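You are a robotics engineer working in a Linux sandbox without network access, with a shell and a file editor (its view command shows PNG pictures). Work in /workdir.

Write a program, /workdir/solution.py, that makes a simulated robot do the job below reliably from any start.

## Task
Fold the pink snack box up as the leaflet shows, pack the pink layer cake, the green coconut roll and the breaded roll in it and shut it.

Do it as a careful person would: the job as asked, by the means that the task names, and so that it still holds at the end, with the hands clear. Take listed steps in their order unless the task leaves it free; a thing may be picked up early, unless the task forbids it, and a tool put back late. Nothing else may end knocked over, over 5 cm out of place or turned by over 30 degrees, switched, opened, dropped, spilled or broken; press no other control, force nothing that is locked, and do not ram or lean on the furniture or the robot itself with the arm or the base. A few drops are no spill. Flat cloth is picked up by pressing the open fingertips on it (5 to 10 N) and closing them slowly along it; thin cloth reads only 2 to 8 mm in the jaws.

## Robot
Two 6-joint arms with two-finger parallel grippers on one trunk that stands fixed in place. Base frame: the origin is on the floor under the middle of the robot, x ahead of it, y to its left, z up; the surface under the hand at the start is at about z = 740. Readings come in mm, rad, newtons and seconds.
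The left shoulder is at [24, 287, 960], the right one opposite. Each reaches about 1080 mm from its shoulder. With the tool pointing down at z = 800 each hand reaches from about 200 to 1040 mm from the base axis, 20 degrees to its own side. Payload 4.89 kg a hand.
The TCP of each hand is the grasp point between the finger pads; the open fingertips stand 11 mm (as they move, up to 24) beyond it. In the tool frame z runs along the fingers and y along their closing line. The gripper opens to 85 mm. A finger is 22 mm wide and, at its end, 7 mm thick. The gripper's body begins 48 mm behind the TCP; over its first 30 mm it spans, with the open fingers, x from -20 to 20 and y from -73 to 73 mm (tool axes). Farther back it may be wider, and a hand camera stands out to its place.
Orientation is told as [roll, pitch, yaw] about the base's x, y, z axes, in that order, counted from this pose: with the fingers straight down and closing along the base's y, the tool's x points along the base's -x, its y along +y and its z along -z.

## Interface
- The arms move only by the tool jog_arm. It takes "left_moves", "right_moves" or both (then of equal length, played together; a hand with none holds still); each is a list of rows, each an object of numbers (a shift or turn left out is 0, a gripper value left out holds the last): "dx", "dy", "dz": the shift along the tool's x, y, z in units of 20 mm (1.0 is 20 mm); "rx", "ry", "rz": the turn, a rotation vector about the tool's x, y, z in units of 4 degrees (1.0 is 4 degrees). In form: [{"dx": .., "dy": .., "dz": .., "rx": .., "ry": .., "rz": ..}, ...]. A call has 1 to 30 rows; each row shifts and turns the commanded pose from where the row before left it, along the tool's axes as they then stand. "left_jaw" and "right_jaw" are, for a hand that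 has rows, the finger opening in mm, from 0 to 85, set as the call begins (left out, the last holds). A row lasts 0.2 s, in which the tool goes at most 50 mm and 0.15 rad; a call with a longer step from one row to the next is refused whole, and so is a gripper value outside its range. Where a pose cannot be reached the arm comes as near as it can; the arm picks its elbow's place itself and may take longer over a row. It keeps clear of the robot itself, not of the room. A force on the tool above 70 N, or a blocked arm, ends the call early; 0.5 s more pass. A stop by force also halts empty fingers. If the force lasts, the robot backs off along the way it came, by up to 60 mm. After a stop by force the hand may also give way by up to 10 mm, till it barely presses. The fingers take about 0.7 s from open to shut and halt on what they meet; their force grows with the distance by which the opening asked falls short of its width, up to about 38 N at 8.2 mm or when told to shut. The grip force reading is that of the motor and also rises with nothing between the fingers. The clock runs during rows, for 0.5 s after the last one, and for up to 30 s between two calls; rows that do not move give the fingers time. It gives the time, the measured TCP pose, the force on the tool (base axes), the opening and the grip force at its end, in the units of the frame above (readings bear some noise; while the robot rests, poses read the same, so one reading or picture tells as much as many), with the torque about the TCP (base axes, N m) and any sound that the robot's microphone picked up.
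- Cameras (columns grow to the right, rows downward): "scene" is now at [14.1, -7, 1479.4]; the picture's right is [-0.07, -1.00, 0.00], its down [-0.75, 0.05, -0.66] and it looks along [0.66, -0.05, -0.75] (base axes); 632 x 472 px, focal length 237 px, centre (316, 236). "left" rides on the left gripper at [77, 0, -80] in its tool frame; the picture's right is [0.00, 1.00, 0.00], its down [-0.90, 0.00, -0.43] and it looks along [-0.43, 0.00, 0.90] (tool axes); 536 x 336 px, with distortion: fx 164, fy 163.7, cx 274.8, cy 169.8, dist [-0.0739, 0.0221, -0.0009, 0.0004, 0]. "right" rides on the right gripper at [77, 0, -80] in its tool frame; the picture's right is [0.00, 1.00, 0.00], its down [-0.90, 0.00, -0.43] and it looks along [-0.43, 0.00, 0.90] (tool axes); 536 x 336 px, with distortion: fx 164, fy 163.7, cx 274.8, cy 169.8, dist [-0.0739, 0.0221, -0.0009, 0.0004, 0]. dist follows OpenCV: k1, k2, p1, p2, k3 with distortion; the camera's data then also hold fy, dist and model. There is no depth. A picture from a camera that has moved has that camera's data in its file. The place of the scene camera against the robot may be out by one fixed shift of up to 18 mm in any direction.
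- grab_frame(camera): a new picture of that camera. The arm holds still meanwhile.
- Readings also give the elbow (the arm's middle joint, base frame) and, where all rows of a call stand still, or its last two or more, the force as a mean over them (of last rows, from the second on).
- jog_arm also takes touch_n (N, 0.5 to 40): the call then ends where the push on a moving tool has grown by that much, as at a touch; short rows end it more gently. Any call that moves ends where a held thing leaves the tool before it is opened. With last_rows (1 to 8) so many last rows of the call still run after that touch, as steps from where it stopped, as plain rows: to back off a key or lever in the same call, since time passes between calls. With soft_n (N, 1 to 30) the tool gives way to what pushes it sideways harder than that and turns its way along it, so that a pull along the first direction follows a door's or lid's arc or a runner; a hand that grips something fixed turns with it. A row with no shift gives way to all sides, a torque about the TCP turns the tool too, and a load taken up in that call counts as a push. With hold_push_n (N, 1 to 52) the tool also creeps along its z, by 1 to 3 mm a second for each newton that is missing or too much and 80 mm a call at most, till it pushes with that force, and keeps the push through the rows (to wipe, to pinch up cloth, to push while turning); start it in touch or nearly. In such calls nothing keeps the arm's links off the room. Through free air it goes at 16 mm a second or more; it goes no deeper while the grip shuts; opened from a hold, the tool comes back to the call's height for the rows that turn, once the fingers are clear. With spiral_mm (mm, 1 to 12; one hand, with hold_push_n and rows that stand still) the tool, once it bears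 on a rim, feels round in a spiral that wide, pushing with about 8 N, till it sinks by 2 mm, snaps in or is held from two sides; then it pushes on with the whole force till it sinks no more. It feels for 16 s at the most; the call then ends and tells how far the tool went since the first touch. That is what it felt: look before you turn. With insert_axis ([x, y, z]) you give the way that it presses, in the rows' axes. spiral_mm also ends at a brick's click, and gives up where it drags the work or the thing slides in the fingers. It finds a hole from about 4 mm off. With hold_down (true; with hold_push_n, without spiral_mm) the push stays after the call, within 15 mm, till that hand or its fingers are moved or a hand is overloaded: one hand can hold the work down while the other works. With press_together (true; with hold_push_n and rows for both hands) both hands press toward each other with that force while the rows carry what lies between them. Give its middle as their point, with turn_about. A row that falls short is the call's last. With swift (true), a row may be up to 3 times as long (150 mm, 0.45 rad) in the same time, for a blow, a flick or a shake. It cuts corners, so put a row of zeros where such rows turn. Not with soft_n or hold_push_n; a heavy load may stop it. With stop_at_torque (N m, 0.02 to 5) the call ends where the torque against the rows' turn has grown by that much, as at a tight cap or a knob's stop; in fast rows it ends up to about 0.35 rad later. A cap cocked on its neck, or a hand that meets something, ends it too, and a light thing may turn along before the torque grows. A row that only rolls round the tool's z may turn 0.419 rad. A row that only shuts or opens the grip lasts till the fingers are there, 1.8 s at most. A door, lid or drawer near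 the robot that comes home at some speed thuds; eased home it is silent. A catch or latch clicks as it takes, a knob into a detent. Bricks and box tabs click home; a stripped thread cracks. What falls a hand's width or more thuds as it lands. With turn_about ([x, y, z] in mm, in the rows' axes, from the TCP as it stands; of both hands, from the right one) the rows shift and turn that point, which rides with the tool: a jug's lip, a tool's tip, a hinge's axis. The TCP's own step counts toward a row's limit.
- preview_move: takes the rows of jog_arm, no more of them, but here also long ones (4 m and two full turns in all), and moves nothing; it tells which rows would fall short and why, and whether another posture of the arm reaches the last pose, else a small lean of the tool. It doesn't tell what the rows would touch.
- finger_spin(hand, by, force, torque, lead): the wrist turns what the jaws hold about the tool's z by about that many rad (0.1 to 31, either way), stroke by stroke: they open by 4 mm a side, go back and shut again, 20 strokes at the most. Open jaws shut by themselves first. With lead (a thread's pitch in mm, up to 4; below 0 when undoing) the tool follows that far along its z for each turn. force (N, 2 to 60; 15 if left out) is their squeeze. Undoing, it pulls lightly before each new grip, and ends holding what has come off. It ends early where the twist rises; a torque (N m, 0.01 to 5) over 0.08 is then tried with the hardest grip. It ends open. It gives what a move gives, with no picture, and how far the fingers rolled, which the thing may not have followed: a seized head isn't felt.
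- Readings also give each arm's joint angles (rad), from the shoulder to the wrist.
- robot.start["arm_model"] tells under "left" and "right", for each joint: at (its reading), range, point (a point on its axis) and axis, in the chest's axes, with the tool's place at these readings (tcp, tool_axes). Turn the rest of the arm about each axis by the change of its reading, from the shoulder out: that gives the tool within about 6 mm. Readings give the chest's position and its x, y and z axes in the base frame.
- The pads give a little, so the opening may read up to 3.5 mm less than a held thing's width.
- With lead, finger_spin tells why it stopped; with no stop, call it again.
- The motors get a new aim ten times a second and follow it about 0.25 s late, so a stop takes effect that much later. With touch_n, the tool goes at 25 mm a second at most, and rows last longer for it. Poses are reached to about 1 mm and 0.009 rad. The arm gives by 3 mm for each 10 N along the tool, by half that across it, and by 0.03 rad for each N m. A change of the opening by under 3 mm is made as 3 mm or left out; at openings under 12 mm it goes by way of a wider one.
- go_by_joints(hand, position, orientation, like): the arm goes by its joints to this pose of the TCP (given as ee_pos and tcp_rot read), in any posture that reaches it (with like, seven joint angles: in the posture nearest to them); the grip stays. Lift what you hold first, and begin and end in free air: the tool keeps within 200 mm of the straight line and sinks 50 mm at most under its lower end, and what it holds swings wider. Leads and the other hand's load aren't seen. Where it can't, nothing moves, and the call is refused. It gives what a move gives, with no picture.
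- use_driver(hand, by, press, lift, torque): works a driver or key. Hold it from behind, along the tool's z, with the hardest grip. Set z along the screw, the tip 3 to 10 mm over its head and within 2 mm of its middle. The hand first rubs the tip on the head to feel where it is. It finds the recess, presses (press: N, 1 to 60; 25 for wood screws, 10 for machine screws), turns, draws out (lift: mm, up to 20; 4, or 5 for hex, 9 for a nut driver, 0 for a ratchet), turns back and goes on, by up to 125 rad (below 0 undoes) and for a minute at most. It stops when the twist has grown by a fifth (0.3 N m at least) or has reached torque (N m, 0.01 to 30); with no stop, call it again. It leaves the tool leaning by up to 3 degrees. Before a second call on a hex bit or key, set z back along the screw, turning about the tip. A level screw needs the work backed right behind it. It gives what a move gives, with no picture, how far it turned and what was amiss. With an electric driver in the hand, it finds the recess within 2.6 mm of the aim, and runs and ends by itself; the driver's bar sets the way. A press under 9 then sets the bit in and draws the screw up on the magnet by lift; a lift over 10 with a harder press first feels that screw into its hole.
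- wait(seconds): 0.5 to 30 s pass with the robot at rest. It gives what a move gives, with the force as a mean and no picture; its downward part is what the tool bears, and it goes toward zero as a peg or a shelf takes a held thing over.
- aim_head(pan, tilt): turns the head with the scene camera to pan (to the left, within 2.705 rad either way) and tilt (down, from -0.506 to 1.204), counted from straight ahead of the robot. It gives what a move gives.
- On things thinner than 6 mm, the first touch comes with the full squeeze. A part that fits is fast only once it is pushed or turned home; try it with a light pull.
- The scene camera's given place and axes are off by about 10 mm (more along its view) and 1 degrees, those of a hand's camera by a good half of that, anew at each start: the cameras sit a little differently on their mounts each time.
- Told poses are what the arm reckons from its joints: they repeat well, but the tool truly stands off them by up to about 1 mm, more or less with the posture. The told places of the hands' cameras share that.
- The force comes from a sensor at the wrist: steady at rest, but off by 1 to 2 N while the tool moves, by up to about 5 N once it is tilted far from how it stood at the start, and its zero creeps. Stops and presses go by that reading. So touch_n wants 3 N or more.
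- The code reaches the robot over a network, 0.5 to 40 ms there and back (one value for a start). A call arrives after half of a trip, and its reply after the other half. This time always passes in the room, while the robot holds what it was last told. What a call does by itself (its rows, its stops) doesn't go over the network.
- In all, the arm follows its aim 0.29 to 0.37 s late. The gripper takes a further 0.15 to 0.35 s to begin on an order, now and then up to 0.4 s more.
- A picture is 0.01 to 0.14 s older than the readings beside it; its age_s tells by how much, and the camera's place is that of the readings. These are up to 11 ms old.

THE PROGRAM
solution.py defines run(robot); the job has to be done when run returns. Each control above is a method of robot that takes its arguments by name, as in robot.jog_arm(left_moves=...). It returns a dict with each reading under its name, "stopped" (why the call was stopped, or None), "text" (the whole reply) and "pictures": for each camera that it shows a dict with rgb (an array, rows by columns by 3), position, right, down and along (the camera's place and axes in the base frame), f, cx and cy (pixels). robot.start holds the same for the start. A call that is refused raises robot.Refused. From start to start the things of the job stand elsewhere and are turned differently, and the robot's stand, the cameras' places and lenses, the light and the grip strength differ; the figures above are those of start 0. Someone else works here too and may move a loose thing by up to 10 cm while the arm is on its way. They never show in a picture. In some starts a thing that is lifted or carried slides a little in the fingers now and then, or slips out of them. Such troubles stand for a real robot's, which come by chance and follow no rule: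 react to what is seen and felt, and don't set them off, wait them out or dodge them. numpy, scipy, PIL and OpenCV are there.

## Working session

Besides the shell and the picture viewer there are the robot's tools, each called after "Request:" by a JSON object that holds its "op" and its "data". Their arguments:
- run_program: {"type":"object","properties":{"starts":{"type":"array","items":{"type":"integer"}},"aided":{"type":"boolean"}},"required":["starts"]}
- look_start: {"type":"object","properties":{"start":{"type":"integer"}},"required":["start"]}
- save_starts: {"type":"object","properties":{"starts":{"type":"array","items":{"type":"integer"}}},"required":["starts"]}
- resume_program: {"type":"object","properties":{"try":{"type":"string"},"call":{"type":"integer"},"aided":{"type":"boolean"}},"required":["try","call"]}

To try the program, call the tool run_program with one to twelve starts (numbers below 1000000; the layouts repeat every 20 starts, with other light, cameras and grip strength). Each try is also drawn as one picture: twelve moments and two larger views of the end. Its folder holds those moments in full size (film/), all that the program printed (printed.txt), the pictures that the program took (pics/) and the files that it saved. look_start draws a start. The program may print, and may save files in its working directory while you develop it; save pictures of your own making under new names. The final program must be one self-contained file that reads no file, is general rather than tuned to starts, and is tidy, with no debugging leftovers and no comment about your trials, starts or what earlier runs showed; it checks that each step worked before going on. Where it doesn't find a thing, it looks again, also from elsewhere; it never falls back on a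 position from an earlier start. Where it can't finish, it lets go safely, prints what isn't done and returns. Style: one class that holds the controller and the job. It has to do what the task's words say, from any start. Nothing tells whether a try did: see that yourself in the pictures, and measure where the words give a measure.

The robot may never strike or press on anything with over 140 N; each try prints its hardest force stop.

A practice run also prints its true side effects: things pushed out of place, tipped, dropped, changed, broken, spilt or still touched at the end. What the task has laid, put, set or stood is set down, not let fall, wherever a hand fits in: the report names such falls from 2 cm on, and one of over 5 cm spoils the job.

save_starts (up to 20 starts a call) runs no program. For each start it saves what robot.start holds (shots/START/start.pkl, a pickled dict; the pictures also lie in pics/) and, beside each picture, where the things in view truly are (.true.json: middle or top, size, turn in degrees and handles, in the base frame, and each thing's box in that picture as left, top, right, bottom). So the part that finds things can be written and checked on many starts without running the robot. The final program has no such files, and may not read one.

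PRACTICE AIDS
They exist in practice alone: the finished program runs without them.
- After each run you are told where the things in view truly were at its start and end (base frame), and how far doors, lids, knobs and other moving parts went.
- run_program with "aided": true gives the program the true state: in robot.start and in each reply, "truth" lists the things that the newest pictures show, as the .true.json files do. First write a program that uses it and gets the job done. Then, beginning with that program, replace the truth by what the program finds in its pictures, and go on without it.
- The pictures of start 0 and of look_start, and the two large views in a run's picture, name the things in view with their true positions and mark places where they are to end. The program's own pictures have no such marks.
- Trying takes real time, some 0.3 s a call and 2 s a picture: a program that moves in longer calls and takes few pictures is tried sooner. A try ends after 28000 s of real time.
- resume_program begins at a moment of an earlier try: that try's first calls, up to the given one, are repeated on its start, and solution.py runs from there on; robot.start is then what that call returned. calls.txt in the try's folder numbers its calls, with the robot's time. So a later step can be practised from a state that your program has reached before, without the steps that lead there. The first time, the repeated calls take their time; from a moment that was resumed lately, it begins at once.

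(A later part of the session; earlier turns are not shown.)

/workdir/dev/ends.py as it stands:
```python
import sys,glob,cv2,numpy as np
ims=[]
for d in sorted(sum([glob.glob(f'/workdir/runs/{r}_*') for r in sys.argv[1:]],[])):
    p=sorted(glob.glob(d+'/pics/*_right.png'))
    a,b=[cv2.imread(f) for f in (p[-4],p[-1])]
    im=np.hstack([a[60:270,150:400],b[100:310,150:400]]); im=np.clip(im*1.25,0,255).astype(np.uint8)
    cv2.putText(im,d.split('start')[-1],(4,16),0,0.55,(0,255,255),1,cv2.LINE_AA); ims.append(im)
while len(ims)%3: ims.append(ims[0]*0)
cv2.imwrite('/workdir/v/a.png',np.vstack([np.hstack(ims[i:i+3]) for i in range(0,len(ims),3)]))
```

```bash
cd /workdir && d=$(ls -d runs/0*_start511 | tail -1); echo $d; grep -E "==|SETBACK|between|down|TEXT|grip|rim|fit .* l " $d/log.txt | cut -c1-140; dev/final
```

```text
runs/088_start511
614 == pack pink layer cake -48.0 call 288
631 grip 31.0 31.2 0.75
638 between pads 0.59
643  . down -14.2,-283.2,9.2 L -0,0,-0 R 0,1,-0 FW=89 WT=94 IW=85 LID=29 FLA=63 FFE=90 FWG=93 NFE=90 NWG=92 (598,58,2)
646 SETBACK pack faked
666 grip 31.0 31.2 0.73
670 between pads 0.64
673 between pads 0.67
678  . down -47.8,6.1,10.4 L -1,0,0 R 0,1,1 BW=40 FS=90 FBE=95 NS=90 NBE=95
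684 == pack green coconut roll 0.0 call 340
703 grip 29.0 28.8 0.95
715 between pads 0.43
722  . down 62.8,-273.6,9.4 L 0,0,-0 R 1,1,-0 
725 SETBACK pack faked
751 grip 29.0 28.8 1.38
755 between pads 0.43
758 between pads 0.50
763  . down 0.5,6.0,8.8 L 0,0,-0 R 1,1,-1 
768 == pack breaded roll 48.0 call 398
788 grip 31.0 31.2 0.93
797 between pads 0.00
797 SETBACK pack faked
818 grip 30.7 30.8 0.45
822 between pads 0.55
825 between pads 0.62
830  . down 48.3,6.3,9.4 L 0,-0,-1 R 1,-1,-0 
836 == check_packed pink layer cake green coconut roll breaded roll call 450
838 == shut_lid call 452
854  . rim 0.7,-70.9,50.6 L -0,0,0 R 0,-2,13 
856  fit 39 l  err -0.1,1.1,-0.1 BW 38/40 LID 32 FLA 52/63
1111 solution.py
```

Request:
{"op": "run_program", "data": {"starts": [601,602,604,607,608,611,612,615,616,619]}}

```text
start 601: the program ran to its end; ended at 836 s after 435 calls; force stops 0; side effects: none; picture: runs/089_start601/film.png
truly, at the start (base frame, mm): pink snack box middle [669.0, 57.0, 741.0], turned 9.0 degrees; pink layer cake middle [567.0, -208.0, 754.0], turned -92.0 degrees; pink snack box inside top [669.0, 59.0, 743.0], turned 9.0 degrees; green coconut roll middle [642.0, -206.0, 755.0], turned -88.0 degrees; breaded roll middle [717.0, -203.0, 755.0], turned -84.0 degrees; pink snack box left back ear middle [544.0, 129.0, 741.0], turned to 0.0 degrees (shut 90.0, open 0.0); pink snack box left side middle [559.0, 39.0, 741.0], turned to -0.0 degrees (shut 90.0, open 0.0); pink snack box left lid wing middle [541.0, 220.0, 741.0], turned to 0.0 degrees (shut 90.0, open 0.0); pink snack box back wall middle [654.0, 147.0, 741.0], turned to -0.0 degrees (shut 90.0, open 0.0); pink snack box lid middle [640.0, 233.0, 741.0],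 turned to -0.0 degrees (shut 90.0, open 0.0); pink snack box left front ear middle [573.0, -52.0, 741.0], turned to -0.0 degrees (shut 90.0, open 0.0); pink snack box front wall middle [683.0, -34.0, 741.0], turned to -0.0 degrees (shut 90.0, open 0.0); steel cake dish middle [642.0, -206.0, 744.0], turned -88.0 degrees; pink snack box lid flap middle [627.0, 314.0, 741.0], turned to 0.0 degrees (shut 90.0, open 0.0); square bamboo tray middle [638.0, -480.0, 751.0], turned -90.0 degrees; pink snack box right back ear middle [764.0, 165.0, 741.0], turned to 0.0 degrees (shut 90.0, open 0.0)
truly, at the end (base frame, mm): pink snack box wall top middle [602.0, 3.0, 791.0], turned to 93.1 degrees (shut 90.0, open 0.0); pink snack box front wall middle [602.0, 0.0, 767.0], turned to 89.4 degrees (shut 90.0, open 0.0); pink snack box lid flap middle [602.0, 12.0, 772.0], turned to 87.4 degrees (shut 90.0, open 0.0); steel cake dish middle [642.0, -206.0, 744.0], turned -88.0 degrees; pink snack box lid middle [602.0, 74.0, 792.0], turned to 92.2 degrees (shut 90.0, open 0.0); pink snack box left side middle [515.0, 67.0, 767.0], turned to 89.8 degrees (shut 90.0, open 0.0); pink snack box right side middle [688.0, 67.0, 767.0], turned to 89.8 degrees (shut 90.0, open 0.0); leaflet middle [924.0, 40.0, 873.0], turned -90.0 degrees; square bamboo tray middle [638.0, -480.0, 751.0], turned -90.0 degrees; carrier handle middle [881.0, -370.0, 748.0], turned -90.0 degrees
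truly, parts that move: pink snack box left back ear turns from 90 (shut) to 0 (open) degrees: 0 at the start, -33 to 164.4 on the way, 90.6 at the end; pink snack box left side turns from 90 (shut) to 0 (open) degrees: -0 at the start, -0 to 147.9 on the way, 89.8 at the end; pink snack box left lid wing turns from 90 (shut) to 0 (open) degrees: 0 at the start, 0 to 157.7 on the way, 92.2 at the end; pink snack box back wall turns from 90 (shut) to 0 (open) degrees: -0 at the start, -0 to 90.7 on the way, 86.8 at the end; pink snack box lid turns from 90 (shut) to 0 (open) degrees: -0 at the start, -0 to 92.2 on the way, 92.2 at the end; pink snack box left front ear turns from 90 (shut) to 0 (open) degrees: -0 at the start, -33 to 153.8 on the way, 89.6 at the end; pink snack box front wall turns from 90 (shut) to 0 (open) degrees: -0 at the start, -0 to 90.6 on the way, 89.4 at the end; pink snack box lid flap turns from 90 (shut) to 0 (open) degrees: 0 at the start, -1.9 to 112 on the way, 87.4 at the end
The box is folded, packed and shut.

start 602: the program ran to its end; ended at 876 s after 447 calls; force stops 0; side effects: none; picture: runs/089_start602/film.png
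truly, at the start (base frame, mm): pink snack box middle [656.0, 71.0, 741.0], turned -11.0 degrees; pink layer cake middle [575.0, -205.0, 754.0], turned -96.0 degrees; pink snack box inside top [656.0, 72.0, 743.0], turned -11.0 degrees; green coconut roll middle [650.0, -207.0, 755.0], turned -92.0 degrees; breaded roll middle [725.0, -209.0, 755.0], turned -88.0 degrees; square bamboo tray middle [638.0, -480.0, 751.0], turned -90.0 degrees; steel cake dish middle [650.0, -207.0, 744.0], turned -92.0 degrees; pink snack box left back ear middle [563.0, 181.0, 741.0], turned to 0.0 degrees (shut 90.0, open 0.0); pink snack box back wall middle [673.0, 161.0, 741.0], turned to -0.0 degrees (shut 90.0, open 0.0); pink snack box left lid wing middle [591.0, 268.0, 741.0], turned to 0.0 degrees (shut 90.0, open 0.0); pink snack box lid middle [689.0, 246.0, 741.0], turned to -0.0 degrees (shut 90.0, open 0.0); pink snack box left side middle [546.0, 92.0, 741.0], turned to -0.0 degrees (shut 90.0, open 0.0); pink snack box lid flap middle [705.0, 326.0, 741.0], turned to 0.0 degrees (shut 90.0, open 0.0); pink snack box right back ear middle [782.0, 139.0, 741.0], turned to 0.0 degrees (shut 90.0, open 0.0); pink snack box right lid wing middle [789.0, 230.0, 741.0], turned to 0.0 degrees (shut 90.0, open 0.0); pink snack box left front ear middle [529.0, 1.0, 741.0], turned to -0.0 degrees (shut 90.0, open 0.0)
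truly, at the end (base frame, mm): pink snack box wall top middle [593.0, 6.0, 791.0], turned to 93.1 degrees (shut 90.0, open 0.0); pink snack box front wall middle [593.0, 3.0, 767.0], turned to 89.4 degrees (shut 90.0, open 0.0); pink snack box lid flap middle [593.0, 14.0, 771.0], turned to 87.3 degrees (shut 90.0, open 0.0); steel cake dish middle [650.0, -207.0, 744.0], turned -92.0 degrees; pink snack box lid middle [595.0, 77.0, 792.0], turned to 92.3 degrees (shut 90.0, open 0.0); pink snack box left side middle [508.0, 72.0, 767.0], turned to 89.9 degrees (shut 90.0, open 0.0); pink snack box right side middle [681.0, 67.0, 767.0], turned to 90.1 degrees (shut 90.0, open 0.0); leaflet middle [924.0, 40.0, 873.0], turned -90.0 degrees; square bamboo tray middle [638.0, -480.0, 751.0], turned -90.0 degrees
truly, parts that move: pink snack box left back ear turns from 90 (shut) to 0 (open) degrees: 0 at the start, -39.8 to 162.8 on the way, 90.4 at the end; pink snack box back wall turns from 90 (shut) to 0 (open) degrees: -0 at the start, -0 to 90.7 on the way, 86.9 at the end; pink snack box left lid wing turns from 90 (shut) to 0 (open) degrees: 0 at the start, 0 to 157.5 on the way, 92.1 at the end; pink snack box lid turns from 90 (shut) to 0 (open) degrees: -0 at the start, -0 to 92.3 on the way, 92.3 at the end; pink snack box left side turns from 90 (shut) to 0 (open) degrees: -0 at the start, -0.1 to 149.5 on the way, 89.9 at the end; pink snack box lid flap turns from 90 (shut) to 0 (open) degrees: 0 at the start, -2.7 to 111.8 on the way, 87.3 at the end; pink snack box right back ear turns from 90 (shut) to 0 (open) degrees: 0 at the start, -29.4 to 161.4 on the way, 90.4 at the end; pink snack box right lid wing turns from 90 (shut) to 0 (open) degrees: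 0 at the start, 0 to 157.9 on the way, 92.3 at the end
The box is folded, packed and shut.

start 604: the program ran to its end; ended at 817 s after 431 calls; force stops 0; side effects: none; picture: runs/089_start604/film.png
truly, at the start (base frame, mm): pink snack box middle [656.0, 20.0, 741.0], turned 5.0 degrees; pink layer cake middle [719.0, -253.0, 754.0], turned 81.0 degrees; pink snack box inside top [656.0, 22.0, 743.0], turned 5.0 degrees; green coconut roll middle [645.0, -247.0, 755.0], turned 85.0 degrees; breaded roll middle [570.0, -241.0, 755.0], turned 89.0 degrees; pink snack box left back ear middle [537.0, 101.0, 741.0], turned to 0.0 degrees (shut 90.0, open 0.0); pink snack box left lid wing middle [539.0, 192.0, 741.0], turned to 0.0 degrees (shut 90.0, open 0.0); pink snack box back wall middle [648.0, 112.0, 741.0], turned to -0.0 degrees (shut 90.0, open 0.0); pink snack box left side middle [545.0, 10.0, 741.0], turned to -0.0 degrees (shut 90.0, open 0.0); pink snack box lid middle [640.0, 198.0, 741.0], turned to -0.0 degrees (shut 90.0, open 0.0); steel cake dish middle [645.0, -247.0, 744.0], turned 85.0 degrees; pink snack box lid flap middle [632.0, 279.0, 741.0], turned to 0.0 degrees (shut 90.0, open 0.0); pink snack box left front ear middle [554.0, -82.0, 741.0], turned to -0.0 degrees (shut 90.0, open 0.0); square bamboo tray middle [638.0, -480.0, 751.0], turned -90.0 degrees; pink snack box right back ear middle [759.0, 121.0, 741.0], turned to 0.0 degrees (shut 90.0, open 0.0); pink snack box right lid wing middle [740.0, 210.0, 741.0], turned to 0.0 degrees (shut 90.0, open 0.0)
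truly, at the end (base frame, mm): pink snack box wall top middle [602.0, -37.0, 791.0], turned to 92.9 degrees (shut 90.0, open 0.0); pink snack box front wall middle [602.0, -40.0, 767.0], turned to 89.4 degrees (shut 90.0, open 0.0); pink snack box lid flap middle [602.0, -29.0, 773.0], turned to 87.7 degrees (shut 90.0, open 0.0); pink snack box inner wall middle [602.0, -33.0, 767.0], turned to 86.2 degrees (shut 90.0, open 0.0); steel cake dish middle [645.0, -247.0, 744.0], turned 85.0 degrees; pink snack box lid middle [601.0, 34.0, 792.0], turned to 91.8 degrees (shut 90.0, open 0.0); pink snack box right side middle [688.0, 27.0, 767.0], turned to 89.8 degrees (shut 90.0, open 0.0); pink snack box left side middle [515.0, 26.0, 767.0], turned to 89.9 degrees (shut 90.0, open 0.0); square bamboo tray middle [638.0, -480.0, 751.0], turned -90.0 degrees; leaflet middle [924.0, 40.0, 873.0], turned -90.0 degrees; carrier handle middle [880.0, -370.0, 748.0], turned -90.0 degrees
truly, parts that move: pink snack box left back ear turns from 90 (shut) to 0 (open) degrees: 0 at the start, -43.7 to 161.5 on the way, 90.4 at the end; pink snack box left lid wing turns from 90 (shut) to 0 (open) degrees: 0 at the start, 0 to 156.9 on the way, 91.7 at the end; pink snack box back wall turns from 90 (shut) to 0 (open) degrees: -0 at the start, -0 to 90.6 on the way, 86.8 at the end; pink snack box left side turns from 90 (shut) to 0 (open) degrees: -0 at the start, -0 to 150.5 on the way, 89.9 at the end; pink snack box lid turns from 90 (shut) to 0 (open) degrees: -0 at the start, -0 to 91.8 on the way, 91.8 at the end; pink snack box lid flap turns from 90 (shut) to 0 (open) degrees: 0 at the start, -1.9 to 111.7 on the way, 87.7 at the end; pink snack box left front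 ear turns from 90 (shut) to 0 (open) degrees: -0 at the start, -43.8 to 152.3 on the way, 89.6 at the end; pink snack box right back ear turns from 90 (shut) to 0 (open) degrees: 0 at the start, -27.9 to 161 on the way, 90.4 at the end
The box is folded, packed and shut.

start 607: the program ran to its end; ended at 816 s after 425 calls; force stops 0; side effects: none; picture: runs/089_start607/film.png
truly, at the start (base frame, mm): pink snack box middle [654.0, -95.0, 741.0], turned 0.0 degrees; pink layer cake middle [757.0, -322.0, 754.0], turned 90.0 degrees; pink snack box inside top [654.0, -93.0, 743.0], turned 0.0 degrees; green coconut roll middle [682.0, -327.0, 755.0], turned 94.0 degrees; breaded roll middle [607.0, -332.0, 755.0], turned 98.0 degrees; pink snack box lid middle [654.0, 83.0, 741.0], turned to -0.0 degrees (shut 90.0, open 0.0); pink snack box back wall middle [654.0, -3.0, 741.0], turned to -0.0 degrees (shut 90.0, open 0.0); pink snack box lid flap middle [654.0, 165.0, 741.0], turned to 0.0 degrees (shut 90.0, open 0.0); pink snack box left lid wing middle [553.0, 86.0, 741.0], turned to 0.0 degrees (shut 90.0, open 0.0); pink snack box right lid wing middle [754.0, 86.0, 741.0], turned to 0.0 degrees (shut 90.0, open 0.0); pink snack box left back ear middle [542.0, -4.0, 741.0], turned to 0.0 degrees (shut 90.0, open 0.0); pink snack box right back ear middle [765.0, -4.0, 741.0], turned to 0.0 degrees (shut 90.0, open 0.0); square bamboo tray middle [638.0, -580.0, 751.0], turned -90.0 degrees; steel cake dish middle [682.0, -327.0, 744.0], turned 94.0 degrees; pink snack box left side middle [542.0, -95.0, 741.0], turned to -0.0 degrees (shut 90.0, open 0.0); pink snack box right side middle [766.0, -95.0, 741.0], turned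 to -0.0 degrees (shut 90.0, open 0.0)
truly, at the end (base frame, mm): pink snack box wall top middle [601.0, -117.0, 791.0], turned to 93.6 degrees (shut 90.0, open 0.0); pink snack box front wall middle [601.0, -121.0, 767.0], turned to 89.4 degrees (shut 90.0, open 0.0); pink snack box lid flap middle [601.0, -109.0, 771.0], turned to 87.2 degrees (shut 90.0, open 0.0); pink snack box inner wall middle [601.0, -114.0, 766.0], turned to 85.6 degrees (shut 90.0, open 0.0); steel cake dish middle [682.0, -327.0, 744.0], turned 94.0 degrees; pink snack box lid middle [600.0, -47.0, 792.0], turned to 92.5 degrees (shut 90.0, open 0.0); pink snack box left lid wing middle [518.0, -52.0, 773.0], turned to 91.3 degrees (shut 90.0, open 0.0); pink snack box left side middle [513.0, -56.0, 767.0], turned to 89.8 degrees (shut 90.0, open 0.0); pink snack box right side middle [686.0, -52.0, 767.0], turned to 89.8 degrees (shut 90.0, open 0.0); pink snack box back wall middle [598.0, 14.0, 767.0], turned to 87.5 degrees (shut 90.0, open 0.0); leaflet middle [924.0, -60.0, 873.0], turned -90.0 degrees; square bamboo tray middle [638.0, -580.0, 751.0], turned -90.0 degrees; carrier handle middle [881.0, -470.0, 748.0], turned -90.0 degrees
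truly, parts that move: pink snack box lid turns from 90 (shut) to 0 (open) degrees: -0 at the start, -0 to 92.5 on the way, 92.5 at the end; pink snack box back wall turns from 90 (shut) to 0 (open) degrees: -0 at the start, -0 to 90.7 on the way, 87.5 at the end; pink snack box lid flap turns from 90 (shut) to 0 (open) degrees: 0 at the start, -1.9 to 110.8 on the way, 87.2 at the end; pink snack box left lid wing turns from 90 (shut) to 0 (open) degrees: 0 at the start, 0 to 156.3 on the way, 91.3 at the end; pink snack box right lid wing turns from 90 (shut) to 0 (open) degrees: 0 at the start, 0 to 156.5 on the way, 91.3 at the end; pink snack box left back ear turns from 90 (shut) to 0 (open) degrees: 0 at the start, -36.5 to 163.3 on the way, 89.7 at the end; pink snack box right back ear turns from 90 (shut) to 0 (open) degrees: 0 at the start, -33.3 to 161.4 on the way, 89.7 at the end; pink snack box left side turns from 90 (shut) to 0 (open) degrees: -0 at the start, -0 to 148.7 on the way, 89.8 at the end
The box is folded, packed and shut.

start 608: the program ran to its end; ended at 889 s after 459 calls; force stops 0; side effects: none; picture: runs/089_start608/film.png
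truly, at the start (base frame, mm): pink snack box middle [638.0, -8.0, 741.0], turned 8.0 degrees; pink layer cake middle [591.0, -257.0, 754.0], turned -95.0 degrees; pink snack box inside top [637.0, -6.0, 743.0], turned 8.0 degrees; green coconut roll middle [666.0, -258.0, 755.0], turned -91.0 degrees; breaded roll middle [741.0, -260.0, 755.0], turned -87.0 degrees; pink snack box lid middle [614.0, 169.0, 741.0], turned to -0.0 degrees (shut 90.0, open 0.0); pink snack box left lid wing middle [513.0, 158.0, 741.0], turned to 0.0 degrees (shut 90.0, open 0.0); pink snack box back wall middle [625.0, 83.0, 741.0], turned to -0.0 degrees (shut 90.0, open 0.0); pink snack box lid flap middle [602.0, 250.0, 741.0], turned to 0.0 degrees (shut 90.0, open 0.0); pink snack box left back ear middle [515.0, 67.0, 741.0], turned to 0.0 degrees (shut 90.0, open 0.0); pink snack box right lid wing middle [713.0, 185.0, 741.0], turned to 0.0 degrees (shut 90.0, open 0.0); pink snack box right back ear middle [736.0, 98.0, 741.0], turned to 0.0 degrees (shut 90.0, open 0.0); pink snack box left side middle [527.0, -23.0, 741.0], turned to -0.0 degrees (shut 90.0, open 0.0); steel cake dish middle [666.0, -258.0, 744.0], turned -91.0 degrees; pink snack box right side middle [748.0, 7.0, 741.0], turned to -0.0 degrees (shut 90.0, open 0.0); pink snack box left front ear middle [540.0, -115.0, 741.0], turned to -0.0 degrees (shut 90.0, open 0.0)
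truly, at the end (base frame, mm): pink snack box wall top middle [599.0, -49.0, 791.0], turned to 93.0 degrees (shut 90.0, open 0.0); pink snack box front wall middle [599.0, -53.0, 767.0], turned to 89.4 degrees (shut 90.0, open 0.0); pink snack box lid flap middle [599.0, -41.0, 772.0], turned to 87.6 degrees (shut 90.0, open 0.0); pink snack box inner wall middle [599.0, -46.0, 767.0], turned to 86.1 degrees (shut 90.0, open 0.0); steel cake dish middle [666.0, -258.0, 744.0], turned -91.0 degrees; pink snack box lid middle [597.0, 21.0, 792.0], turned to 92.0 degrees (shut 90.0, open 0.0); pink snack box left lid wing middle [515.0, 16.0, 774.0], turned to 89.3 degrees (shut 90.0, open 0.0); pink snack box left side middle [511.0, 12.0, 767.0], turned to 89.9 degrees (shut 90.0, open 0.0); pink snack box right side middle [684.0, 16.0, 767.0], turned to 90.0 degrees (shut 90.0, open 0.0); pink snack box back wall middle [596.0, 82.0, 767.0], turned to 87.4 degrees (shut 90.0, open 0.0); leaflet middle [924.0, -10.0, 873.0], turned -90.0 degrees; square bamboo tray middle [638.0, -530.0, 751.0], turned -90.0 degrees; carrier handle middle [880.0, -420.0, 748.0], turned -90.0 degrees
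truly, parts that move: pink snack box lid turns from 90 (shut) to 0 (open) degrees: -0 at the start, -0 to 92 on the way, 92 at the end; pink snack box left lid wing turns from 90 (shut) to 0 (open) degrees: 0 at the start, 0 to 154.9 on the way, 89.3 at the end; pink snack box back wall turns from 90 (shut) to 0 (open) degrees: -0 at the start, -0 to 90.7 on the way, 87.4 at the end; pink snack box lid flap turns from 90 (shut) to 0 (open) degrees: 0 at the start, -1.7 to 111.1 on the way, 87.6 at the end; pink snack box left back ear turns from 90 (shut) to 0 (open) degrees: 0 at the start, -35 to 164.9 on the way, 89.4 at the end; pink snack box right lid wing turns from 90 (shut) to 0 (open) degrees: 0 at the start, 0 to 158.3 on the way, 90.7 at the end; pink snack box right back ear turns from 90 (shut) to 0 (open) degrees: 0 at the start, -27.9 to 161.2 on the way, 89.4 at the end; pink snack box left side turns from 90 (shut) to 0 (open) degrees: -0 at the start, -0.1 to 148.4 on the way, 89.9 at the end
The box is folded, packed and shut.

start 611: the program ran to its end; ended at 838 s after 429 calls; force stops 0; side effects: none; picture: runs/089_start611/film.png
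truly, at the start (base frame, mm): pink snack box middle [668.0, 47.0, 741.0], turned -1.0 degrees; pink layer cake middle [594.0, -227.0, 754.0], turned -85.0 degrees; pink snack box inside top [668.0, 49.0, 743.0], turned -1.0 degrees; green coconut roll middle [669.0, -215.0, 755.0], turned -81.0 degrees; breaded roll middle [743.0, -204.0, 755.0], turned -77.0 degrees; pink snack box left back ear middle [557.0, 140.0, 741.0], turned to 0.0 degrees (shut 90.0, open 0.0); pink snack box back wall middle [669.0, 139.0, 741.0], turned to -0.0 degrees (shut 90.0, open 0.0); pink snack box left lid wing middle [569.0, 230.0, 741.0], turned to 0.0 degrees (shut 90.0, open 0.0); pink snack box lid middle [670.0, 226.0, 741.0], turned to -0.0 degrees (shut 90.0, open 0.0); pink snack box left side middle [556.0, 49.0, 741.0], turned to -0.0 degrees (shut 90.0, open 0.0); square bamboo tray middle [638.0, -480.0, 751.0], turned -90.0 degrees; pink snack box lid flap middle [671.0, 308.0, 741.0], turned to 0.0 degrees (shut 90.0, open 0.0); pink snack box right lid wing middle [770.0, 228.0, 741.0], turned to 0.0 degrees (shut 90.0, open 0.0); pink snack box right back ear middle [780.0, 137.0, 741.0], turned to 0.0 degrees (shut 90.0, open 0.0); steel cake dish middle [668.0, -215.0, 744.0], turned -81.0 degrees; pink snack box right side middle [779.0, 46.0, 741.0], turned to -0.0 degrees (shut 90.0, open 0.0)
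truly, at the end (base frame, mm): pink snack box wall top middle [595.0, -3.0, 791.0], turned to 93.8 degrees (shut 90.0, open 0.0); pink snack box front wall middle [595.0, -6.0, 767.0], turned to 89.4 degrees (shut 90.0, open 0.0); pink snack box lid flap middle [595.0, 6.0, 765.0], turned to 85.1 degrees (shut 90.0, open 0.0); steel cake dish middle [668.0, -215.0, 744.0], turned -81.0 degrees; pink snack box lid middle [594.0, 68.0, 789.0], turned to 94.7 degrees (shut 90.0, open 0.0); pink snack box left side middle [508.0, 60.0, 767.0], turned to 89.9 degrees (shut 90.0, open 0.0); pink snack box right side middle [681.0, 62.0, 767.0], turned to 89.8 degrees (shut 90.0, open 0.0); leaflet middle [924.0, 40.0, 873.0], turned -90.0 degrees; square bamboo tray middle [638.0, -480.0, 751.0], turned -90.0 degrees; carrier handle middle [880.0, -370.0, 748.0], turned -90.0 degrees
truly, parts that move: pink snack box left back ear turns from 90 (shut) to 0 (open) degrees: 0 at the start, -43.8 to 163.2 on the way, 91.7 at the end; pink snack box back wall turns from 90 (shut) to 0 (open) degrees: -0 at the start, -0 to 90.7 on the way, 87.9 at the end; pink snack box left lid wing turns from 90 (shut) to 0 (open) degrees: 0 at the start, 0 to 158.1 on the way, 93.1 at the end; pink snack box lid turns from 90 (shut) to 0 (open) degrees: -0 at the start, -0 to 94.7 on the way, 94.7 at the end; pink snack box left side turns from 90 (shut) to 0 (open) degrees: -0 at the start, -0.1 to 150.5 on the way, 89.9 at the end; pink snack box lid flap turns from 90 (shut) to 0 (open) degrees: 0 at the start, -2 to 111.9 on the way, 85.1 at the end; pink snack box right lid wing turns from 90 (shut) to 0 (open) degrees: 0 at the start, 0 to 155.7 on the way, 91.6 at the end; pink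 snack box right back ear turns from 90 (shut) to 0 (open) degrees: 0 at the start, -27.9 to 162.6 on the way, 91.6 at the end
The box is folded, packed and shut.

start 612: the program ran to its end; ended at 920 s after 481 calls; force stops 0; side effects: none; picture: runs/089_start612/film.png
truly, at the start (base frame, mm): pink snack box middle [620.0, 7.0, 741.0], turned -3.0 degrees; pink layer cake middle [563.0, -265.0, 754.0], turned -90.0 degrees; pink snack box inside top [620.0, 9.0, 743.0], turned -3.0 degrees; green coconut roll middle [638.0, -260.0, 755.0], turned -86.0 degrees; breaded roll middle [713.0, -255.0, 755.0], turned -82.0 degrees; square bamboo tray middle [638.0, -480.0, 751.0], turned -90.0 degrees; steel cake dish middle [638.0, -260.0, 744.0], turned -86.0 degrees; pink snack box left back ear middle [513.0, 103.0, 741.0], turned to 0.0 degrees (shut 90.0, open 0.0); pink snack box back wall middle [625.0, 99.0, 741.0], turned to -0.0 degrees (shut 90.0, open 0.0); pink snack box left lid wing middle [529.0, 193.0, 741.0], turned to 0.0 degrees (shut 90.0, open 0.0); pink snack box lid middle [629.0, 185.0, 741.0], turned to -0.0 degrees (shut 90.0, open 0.0); pink snack box left side middle [509.0, 12.0, 741.0], turned to -0.0 degrees (shut 90.0, open 0.0); red tin middle [830.0, -530.0, 763.0], turned -90.0 degrees; pink snack box lid flap middle [633.0, 267.0, 741.0], turned to 0.0 degrees (shut 90.0, open 0.0); pink snack box right back ear middle [736.0, 93.0, 741.0], turned to 0.0 degrees (shut 90.0, open 0.0); pink snack box right lid wing middle [730.0, 183.0, 741.0], turned to 0.0 degrees (shut 90.0, open 0.0)
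truly, at the end (base frame, mm): pink snack box wall top middle [597.0, -50.0, 791.0], turned to 93.2 degrees (shut 90.0, open 0.0); pink snack box front wall middle [597.0, -53.0, 767.0], turned to 89.4 degrees (shut 90.0, open 0.0); pink snack box lid flap middle [597.0, -41.0, 771.0], turned to 87.2 degrees (shut 90.0, open 0.0); pink snack box inner wall middle [597.0, -46.0, 766.0], turned to 86.0 degrees (shut 90.0, open 0.0); steel cake dish middle [638.0, -260.0, 744.0], turned -86.0 degrees; pink snack box lid middle [597.0, 21.0, 792.0], turned to 92.4 degrees (shut 90.0, open 0.0); pink snack box left side middle [511.0, 14.0, 767.0], turned to 89.9 degrees (shut 90.0, open 0.0); pink snack box right side middle [684.0, 14.0, 767.0], turned to 89.8 degrees (shut 90.0, open 0.0); square bamboo tray middle [638.0, -480.0, 751.0], turned -90.0 degrees; leaflet middle [920.0, 37.0, 873.0], turned -89.0 degrees; carrier handle middle [880.0, -370.0, 748.0], turned -90.0 degrees
truly, parts that move: pink snack box left back ear turns from 90 (shut) to 0 (open) degrees: 0 at the start, -45 to 163 on the way, 89.4 at the end; pink snack box back wall turns from 90 (shut) to 0 (open) degrees: -0 at the start, -0 to 90.7 on the way, 87.2 at the end; pink snack box left lid wing turns from 90 (shut) to 0 (open) degrees: 0 at the start, 0 to 157.5 on the way, 90.3 at the end; pink snack box lid turns from 90 (shut) to 0 (open) degrees: -0 at the start, -0 to 92.4 on the way, 92.4 at the end; pink snack box left side turns from 90 (shut) to 0 (open) degrees: -0 at the start, -0.1 to 150.8 on the way, 89.9 at the end; pink snack box lid flap turns from 90 (shut) to 0 (open) degrees: 0 at the start, -1.6 to 111 on the way, 87.2 at the end; pink snack box right back ear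 turns from 90 (shut) to 0 (open) degrees: 0 at the start, -27.9 to 162.1 on the way, 89.4 at the end; pink snack box right lid wing turns from 90 (shut) to 0 (open) degrees: 0 at the start, 0 to 155.9 on the way, 89.7 at the end
The box is folded, packed and shut.

start 615: the program ran to its end; ended at 833 s after 421 calls; force stops 0; side effects: none; picture: runs/089_start615/film.png
truly, at the start (base frame, mm): pink snack box middle [673.0, -37.0, 741.0], turned -5.0 degrees; pink layer cake middle [617.0, -309.0, 754.0], turned -93.0 degrees; pink snack box inside top [673.0, -35.0, 743.0], turned -5.0 degrees; green coconut roll middle [692.0, -307.0, 755.0], turned -89.0 degrees; breaded roll middle [767.0, -305.0, 755.0], turned -85.0 degrees; steel cake dish middle [692.0, -307.0, 744.0], turned -89.0 degrees; square bamboo tray middle [688.0, -580.0, 751.0], turned -90.0 degrees; pink snack box left back ear middle [570.0, 64.0, 741.0], turned to 0.0 degrees (shut 90.0, open 0.0); pink snack box left side middle [562.0, -27.0, 741.0], turned to -0.0 degrees (shut 90.0, open 0.0); pink snack box left lid wing middle [589.0, 152.0, 741.0], turned to 0.0 degrees (shut 90.0, open 0.0); pink snack box inner wall middle [660.0, -185.0, 741.0], turned to -0.0 degrees (shut 90.0, open 0.0); pink snack box back wall middle [681.0, 54.0, 741.0], turned to -0.0 degrees (shut 90.0, open 0.0); pink snack box left front ear middle [554.0, -119.0, 741.0], turned to -0.0 degrees (shut 90.0, open 0.0); pink snack box lid middle [689.0, 141.0, 741.0], turned to -0.0 degrees (shut 90.0, open 0.0); pink snack box wall top middle [663.0, -157.0, 741.0], turned to -0.0 degrees (shut 90.0, open 0.0); pink snack box front wall middle [665.0, -128.0, 741.0],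 turned to -0.0 degrees (shut 90.0, open 0.0)
truly, at the end (base frame, mm): pink snack box wall top middle [649.0, -97.0, 791.0], turned to 93.7 degrees (shut 90.0, open 0.0); pink snack box front wall middle [649.0, -100.0, 767.0], turned to 89.4 degrees (shut 90.0, open 0.0); pink snack box lid flap middle [648.0, -88.0, 772.0], turned to 87.5 degrees (shut 90.0, open 0.0); pink snack box inner wall middle [649.0, -93.0, 766.0], turned to 85.4 degrees (shut 90.0, open 0.0); steel cake dish middle [692.0, -307.0, 744.0], turned -89.0 degrees; pink snack box lid middle [648.0, -26.0, 792.0], turned to 92.1 degrees (shut 90.0, open 0.0); pink snack box left lid wing middle [567.0, -30.0, 773.0], turned to 92.4 degrees (shut 90.0, open 0.0); pink snack box right side middle [734.0, -32.0, 767.0], turned to 90.1 degrees (shut 90.0, open 0.0); pink snack box left side middle [561.0, -34.0, 767.0], turned to 90.0 degrees (shut 90.0, open 0.0); pink snack box back wall middle [647.0, 35.0, 767.0], turned to 87.4 degrees (shut 90.0, open 0.0); leaflet middle [969.0, -51.0, 873.0], turned -91.0 degrees; square bamboo tray middle [688.0, -580.0, 751.0], turned -90.0 degrees; carrier handle middle [930.0, -470.0, 748.0], turned -90.0 degrees
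truly, parts that move: pink snack box left back ear turns from 90 (shut) to 0 (open) degrees: 0 at the start, -46.3 to 162.4 on the way, 90.4 at the end; pink snack box left side turns from 90 (shut) to 0 (open) degrees: -0 at the start, -0.1 to 151.2 on the way, 90 at the end; pink snack box left lid wing turns from 90 (shut) to 0 (open) degrees: 0 at the start, 0 to 158 on the way, 92.4 at the end; pink snack box inner wall turns from 90 (shut) to 0 (open) degrees: -0 at the start, -1.3 to 109.7 on the way, 85.4 at the end; pink snack box back wall turns from 90 (shut) to 0 (open) degrees: -0 at the start, -0 to 90.7 on the way, 87.4 at the end; pink snack box left front ear turns from 90 (shut) to 0 (open) degrees: -0 at the start, -46.3 to 155 on the way, 89.6 at the end; pink snack box lid turns from 90 (shut) to 0 (open) degrees: -0 at the start, -0 to 92.1 on the way, 92.1 at the end; pink snack box wall top turns from 90 (shut) to 0 (open) degrees: -0 at the start, -0 to 98 on the way, 93.7 at the end
The box is folded, packed and shut.

start 616: the program ran to its end; ended at 844 s after 425 calls; force stops 0; side effects: none; picture: runs/089_start616/film.png
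truly, at the start (base frame, mm): pink snack box middle [618.0, 28.0, 741.0], turned -20.0 degrees; pink layer cake middle [605.0, -233.0, 754.0], turned -93.0 degrees; pink snack box inside top [618.0, 30.0, 743.0], turned -20.0 degrees; green coconut roll middle [680.0, -231.0, 755.0], turned -89.0 degrees; breaded roll middle [755.0, -229.0, 755.0], turned -85.0 degrees; pink snack box left side middle [513.0, 67.0, 741.0], turned to -0.0 degrees (shut 90.0, open 0.0); pink snack box left back ear middle [545.0, 152.0, 741.0], turned to 0.0 degrees (shut 90.0, open 0.0); pink snack box back wall middle [649.0, 114.0, 741.0], turned to -0.0 degrees (shut 90.0, open 0.0); pink snack box left front ear middle [481.0, -20.0, 741.0], turned to -0.0 degrees (shut 90.0, open 0.0); pink snack box left lid wing middle [586.0, 233.0, 741.0], turned to 0.0 degrees (shut 90.0, open 0.0); steel cake dish middle [680.0, -231.0, 744.0], turned -89.0 degrees; pink snack box front wall middle [586.0, -58.0, 741.0], turned to -0.0 degrees (shut 90.0, open 0.0); pink snack box lid middle [679.0, 195.0, 741.0], turned to -0.0 degrees (shut 90.0, open 0.0); square bamboo tray middle [638.0, -480.0, 751.0], turned -90.0 degrees; pink snack box wall top middle [576.0, -84.0, 741.0], turned to -0.0 degrees (shut 90.0, open 0.0); pink snack box right side middle [722.0, -11.0, 741.0], turned to -0.0 degrees (shut 90.0, open 0.0)
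truly, at the end (base frame, mm): pink snack box wall top middle [592.0, -20.0, 791.0], turned to 92.8 degrees (shut 90.0, open 0.0); pink snack box front wall middle [592.0, -24.0, 767.0], turned to 89.4 degrees (shut 90.0, open 0.0); pink snack box lid flap middle [592.0, -12.0, 771.0], turned to 87.1 degrees (shut 90.0, open 0.0); steel cake dish middle [680.0, -231.0, 744.0], turned -89.0 degrees; pink snack box lid middle [595.0, 50.0, 791.0], turned to 92.6 degrees (shut 90.0, open 0.0); pink snack box left lid wing middle [513.0, 50.0, 773.0], turned to 92.0 degrees (shut 90.0, open 0.0); pink snack box left side middle [508.0, 46.0, 767.0], turned to 89.9 degrees (shut 90.0, open 0.0); pink snack box right side middle [681.0, 40.0, 767.0], turned to 89.8 degrees (shut 90.0, open 0.0); pink snack box back wall middle [597.0, 111.0, 767.0], turned to 87.5 degrees (shut 90.0, open 0.0); leaflet middle [924.0, 40.0, 873.0], turned -90.0 degrees; square bamboo tray middle [638.0, -480.0, 751.0], turned -90.0 degrees; carrier handle middle [881.0, -370.0, 748.0], turned -90.0 degrees
truly, parts that move: pink snack box left side turns from 90 (shut) to 0 (open) degrees: -0 at the start, -0.1 to 149.6 on the way, 89.9 at the end; pink snack box left back ear turns from 90 (shut) to 0 (open) degrees: 0 at the start, -40.3 to 162.2 on the way, 90.9 at the end; pink snack box back wall turns from 90 (shut) to 0 (open) degrees: -0 at the start, -0 to 90.7 on the way, 87.5 at the end; pink snack box left front ear turns from 90 (shut) to 0 (open) degrees: -0 at the start, -40.3 to 150.6 on the way, 89.6 at the end; pink snack box left lid wing turns from 90 (shut) to 0 (open) degrees: 0 at the start, 0 to 157.1 on the way, 92 at the end; pink snack box front wall turns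 from 90 (shut) to 0 (open) degrees: -0 at the start, -0 to 90.6 on the way, 89.4 at the end; pink snack box lid turns from 90 (shut) to 0 (open) degrees: -0 at the start, -0 to 92.6 on the way, 92.6 at the end; pink snack box wall top turns from 90 (shut) to 0 (open) degrees: -0 at the start, -1 to 98.2 on the way, 92.8 at the end
The box is folded, packed and shut.

start 619: the program ran to its end; ended at 836 s after 433 calls; force stops 1, the hardest at 70 N; side effects: none; picture: runs/089_start619/film.png
truly, at the start (base frame, mm): pink snack box middle [595.0, 19.0, 741.0], turned 2.0 degrees; pink layer cake middle [575.0, -220.0, 754.0], turned -97.0 degrees; pink snack box inside top [595.0, 21.0, 743.0], turned 2.0 degrees; green coconut roll middle [650.0, -224.0, 755.0], turned -93.0 degrees; breaded roll middle [725.0, -228.0, 755.0], turned -89.0 degrees; pink snack box back wall middle [591.0, 111.0, 741.0], turned to -0.0 degrees (shut 90.0, open 0.0); pink snack box left back ear middle [480.0, 106.0, 741.0], turned to 0.0 degrees (shut 90.0, open 0.0); pink snack box lid middle [588.0, 198.0, 741.0], turned to -0.0 degrees (shut 90.0, open 0.0); pink snack box left lid wing middle [487.0, 196.0, 741.0], turned to 0.0 degrees (shut 90.0, open 0.0); pink snack box left side middle [483.0, 15.0, 741.0], turned to -0.0 degrees (shut 90.0, open 0.0); square bamboo tray middle [638.0, -480.0, 751.0], turned -90.0 degrees; pink snack box right back ear middle [703.0, 115.0, 741.0], turned to 0.0 degrees (shut 90.0, open 0.0); pink snack box right lid wing middle [688.0, 205.0, 741.0], turned to 0.0 degrees (shut 90.0, open 0.0); pink snack box right side middle [707.0, 24.0, 741.0], turned to -0.0 degrees (shut 90.0, open 0.0); pink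 snack box lid flap middle [584.0, 279.0, 741.0], turned to 0.0 degrees (shut 90.0, open 0.0); pink snack box front wall middle [599.0, -72.0, 741.0], turned to -0.0 degrees (shut 90.0, open 0.0)
truly, at the end (base frame, mm): pink snack box wall top middle [581.0, -12.0, 791.0], turned to 93.3 degrees (shut 90.0, open 0.0); pink snack box front wall middle [581.0, -15.0, 767.0], turned to 89.4 degrees (shut 90.0, open 0.0); pink snack box lid flap middle [582.0, -4.0, 773.0], turned to 87.7 degrees (shut 90.0, open 0.0); steel cake dish middle [650.0, -224.0, 744.0], turned -93.0 degrees; pink snack box lid middle [587.0, 59.0, 792.0], turned to 91.8 degrees (shut 90.0, open 0.0); pink snack box left side middle [500.0, 58.0, 767.0], turned to 89.9 degrees (shut 90.0, open 0.0); pink snack box right side middle [673.0, 45.0, 767.0], turned to 89.8 degrees (shut 90.0, open 0.0); leaflet middle [924.0, 40.0, 873.0], turned -90.0 degrees; square bamboo tray middle [638.0, -480.0, 751.0], turned -90.0 degrees
truly, parts that move: pink snack box back wall turns from 90 (shut) to 0 (open) degrees: -0 at the start, -0 to 90.6 on the way, 87.2 at the end; pink snack box left back ear turns from 90 (shut) to 0 (open) degrees: 0 at the start, -38.3 to 161 on the way, 89.4 at the end; pink snack box lid turns from 90 (shut) to 0 (open) degrees: -0 at the start, -0 to 91.8 on the way, 91.8 at the end; pink snack box left lid wing turns from 90 (shut) to 0 (open) degrees: 0 at the start, 0 to 157.6 on the way, 92.4 at the end; pink snack box left side turns from 90 (shut) to 0 (open) degrees: -0 at the start, -0.1 to 149.1 on the way, 89.9 at the end; pink snack box right back ear turns from 90 (shut) to 0 (open) degrees: 0 at the start, -27.9 to 162.9 on the way, 89.5 at the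 end; pink snack box right lid wing turns from 90 (shut) to 0 (open) degrees: 0 at the start, 0 to 157 on the way, 92 at the end; pink snack box right side turns from 90 (shut) to 0 (open) degrees: -0 at the start, -0 to 146.7 on the way, 89.8 at the end
The box is folded, packed and shut.
```

```bash
cd /workdir && cp solution.py dev/solution_089.py && cp dev/core.py dev/core_089.py && python dev/ends.py 089; for d in runs/089_*; do echo -n "${d: -3}: "; ls $d/pics/*.png | grep -v 000_ | sed -E 's/.*\/([0-9]+)_(.).*/\2/' | tr -d '\n'; echo; done; ls runs/089_start619/pics/*.png | grep -v 000_ | sed -E 's/.*\/([0-9]+)_(.).*/\1\2/' | tr '\n' ' '; echo; grep grab runs/089_start619/calls.txt | awk '{printf "%s ", $1}'; echo;  grep grab runs/089_start616/calls.txt | awk '{printf "%s ", $1}'
```

```text
601: llllllrrrrrrrrrrrrrrrrrrlllllrrrrllrrrrrrrrrrrrrrrrrrrrrrrrlrr
602: llllllrrrrrrrrrrrrrrrrrrlllllrrrrllrrrrrrrrrrrrrrrrrrrrrrrrrrrrrlrr
604: llllllrrrrrrrrrrrrrrrrrrlllllrrrrllrrrrrrrrrrrrrrrrrrrrrrrrlrr
607: llllllrrrrrrrrrrrrrrrrrrlllllrrrrllrrrrrrrrrrrrrrrrrrrrrrrrlrr
608: llllllrrrrrrrrrrrrrrrrrrlllllrrrrllrrrrrrrrrrrrrrrrrrrrrrrrrrrlrrlrr
611: llllllrrrrrrrrrrrrrrrrrrlllllrrrrllrrrrrrrrrrrrrrrrrrrrrrrrlrr
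612: llllllrrrrrrrrrrrrrrrrrrlllllrrrrllrrrrrrrrrrrrrrrrrrrrrrrrrrrrrlrrlrr
615: llllllrrrrrrrrrrrrrrrrrrlllllrrrrllrrrrrrrrrrrrrrrrrrrrrrrrlrr
616: llllllrrrrrrrrrrrrrrrrrrlllllrrrrllrrrrrrrrrrrrrrrrrrrrrrrrlrr
619: llllllrrrrrrrrrrrrrrrrrrrrlllllrrrrllrrrrrrrrrrrrrrrrrrrrrrrrlrr
002l 006l 008l 011l 013l 017l 022r 024r 027r 029r 032r 034r 036r 042r 063r 065r 073r 097r 121r 133r 145r 153r 164r 181r 221r 229r 236l 246l 255l 273l 276l 287r 297r 307r 315r 323l 325l 345r 347r 349r 350r 352r 363r 365r 373r 376r 378r 379r 381r 394r 396r 404r 407r 409r 410r 412r 423r 425r 433r 435r 440r 448l 466r 481r 
2 5 7 9 11 14 18 20 22 24 26 28 30 35 50 52 59 77 96 106 117 124 133 148 185 192 199 208 216 232 235 245 254 263 271 279 281 299 301 303 304 306 317 319 326 329 331 332 334 347 349 356 359 361 362 364 375 377 384 386 391 399 416 430 
2 5 7 9 11 14 18 20 22 24 26 28 30 35 50 52 59 77 98 108 117 132 167 174 181 189 197 212 215 225 234 243 251 261 263 281 283 285 286 288 301 303 310 313 315 316 318 329 331 338 341 343 344 346 365 367 374 376 381 391 408 422 
```

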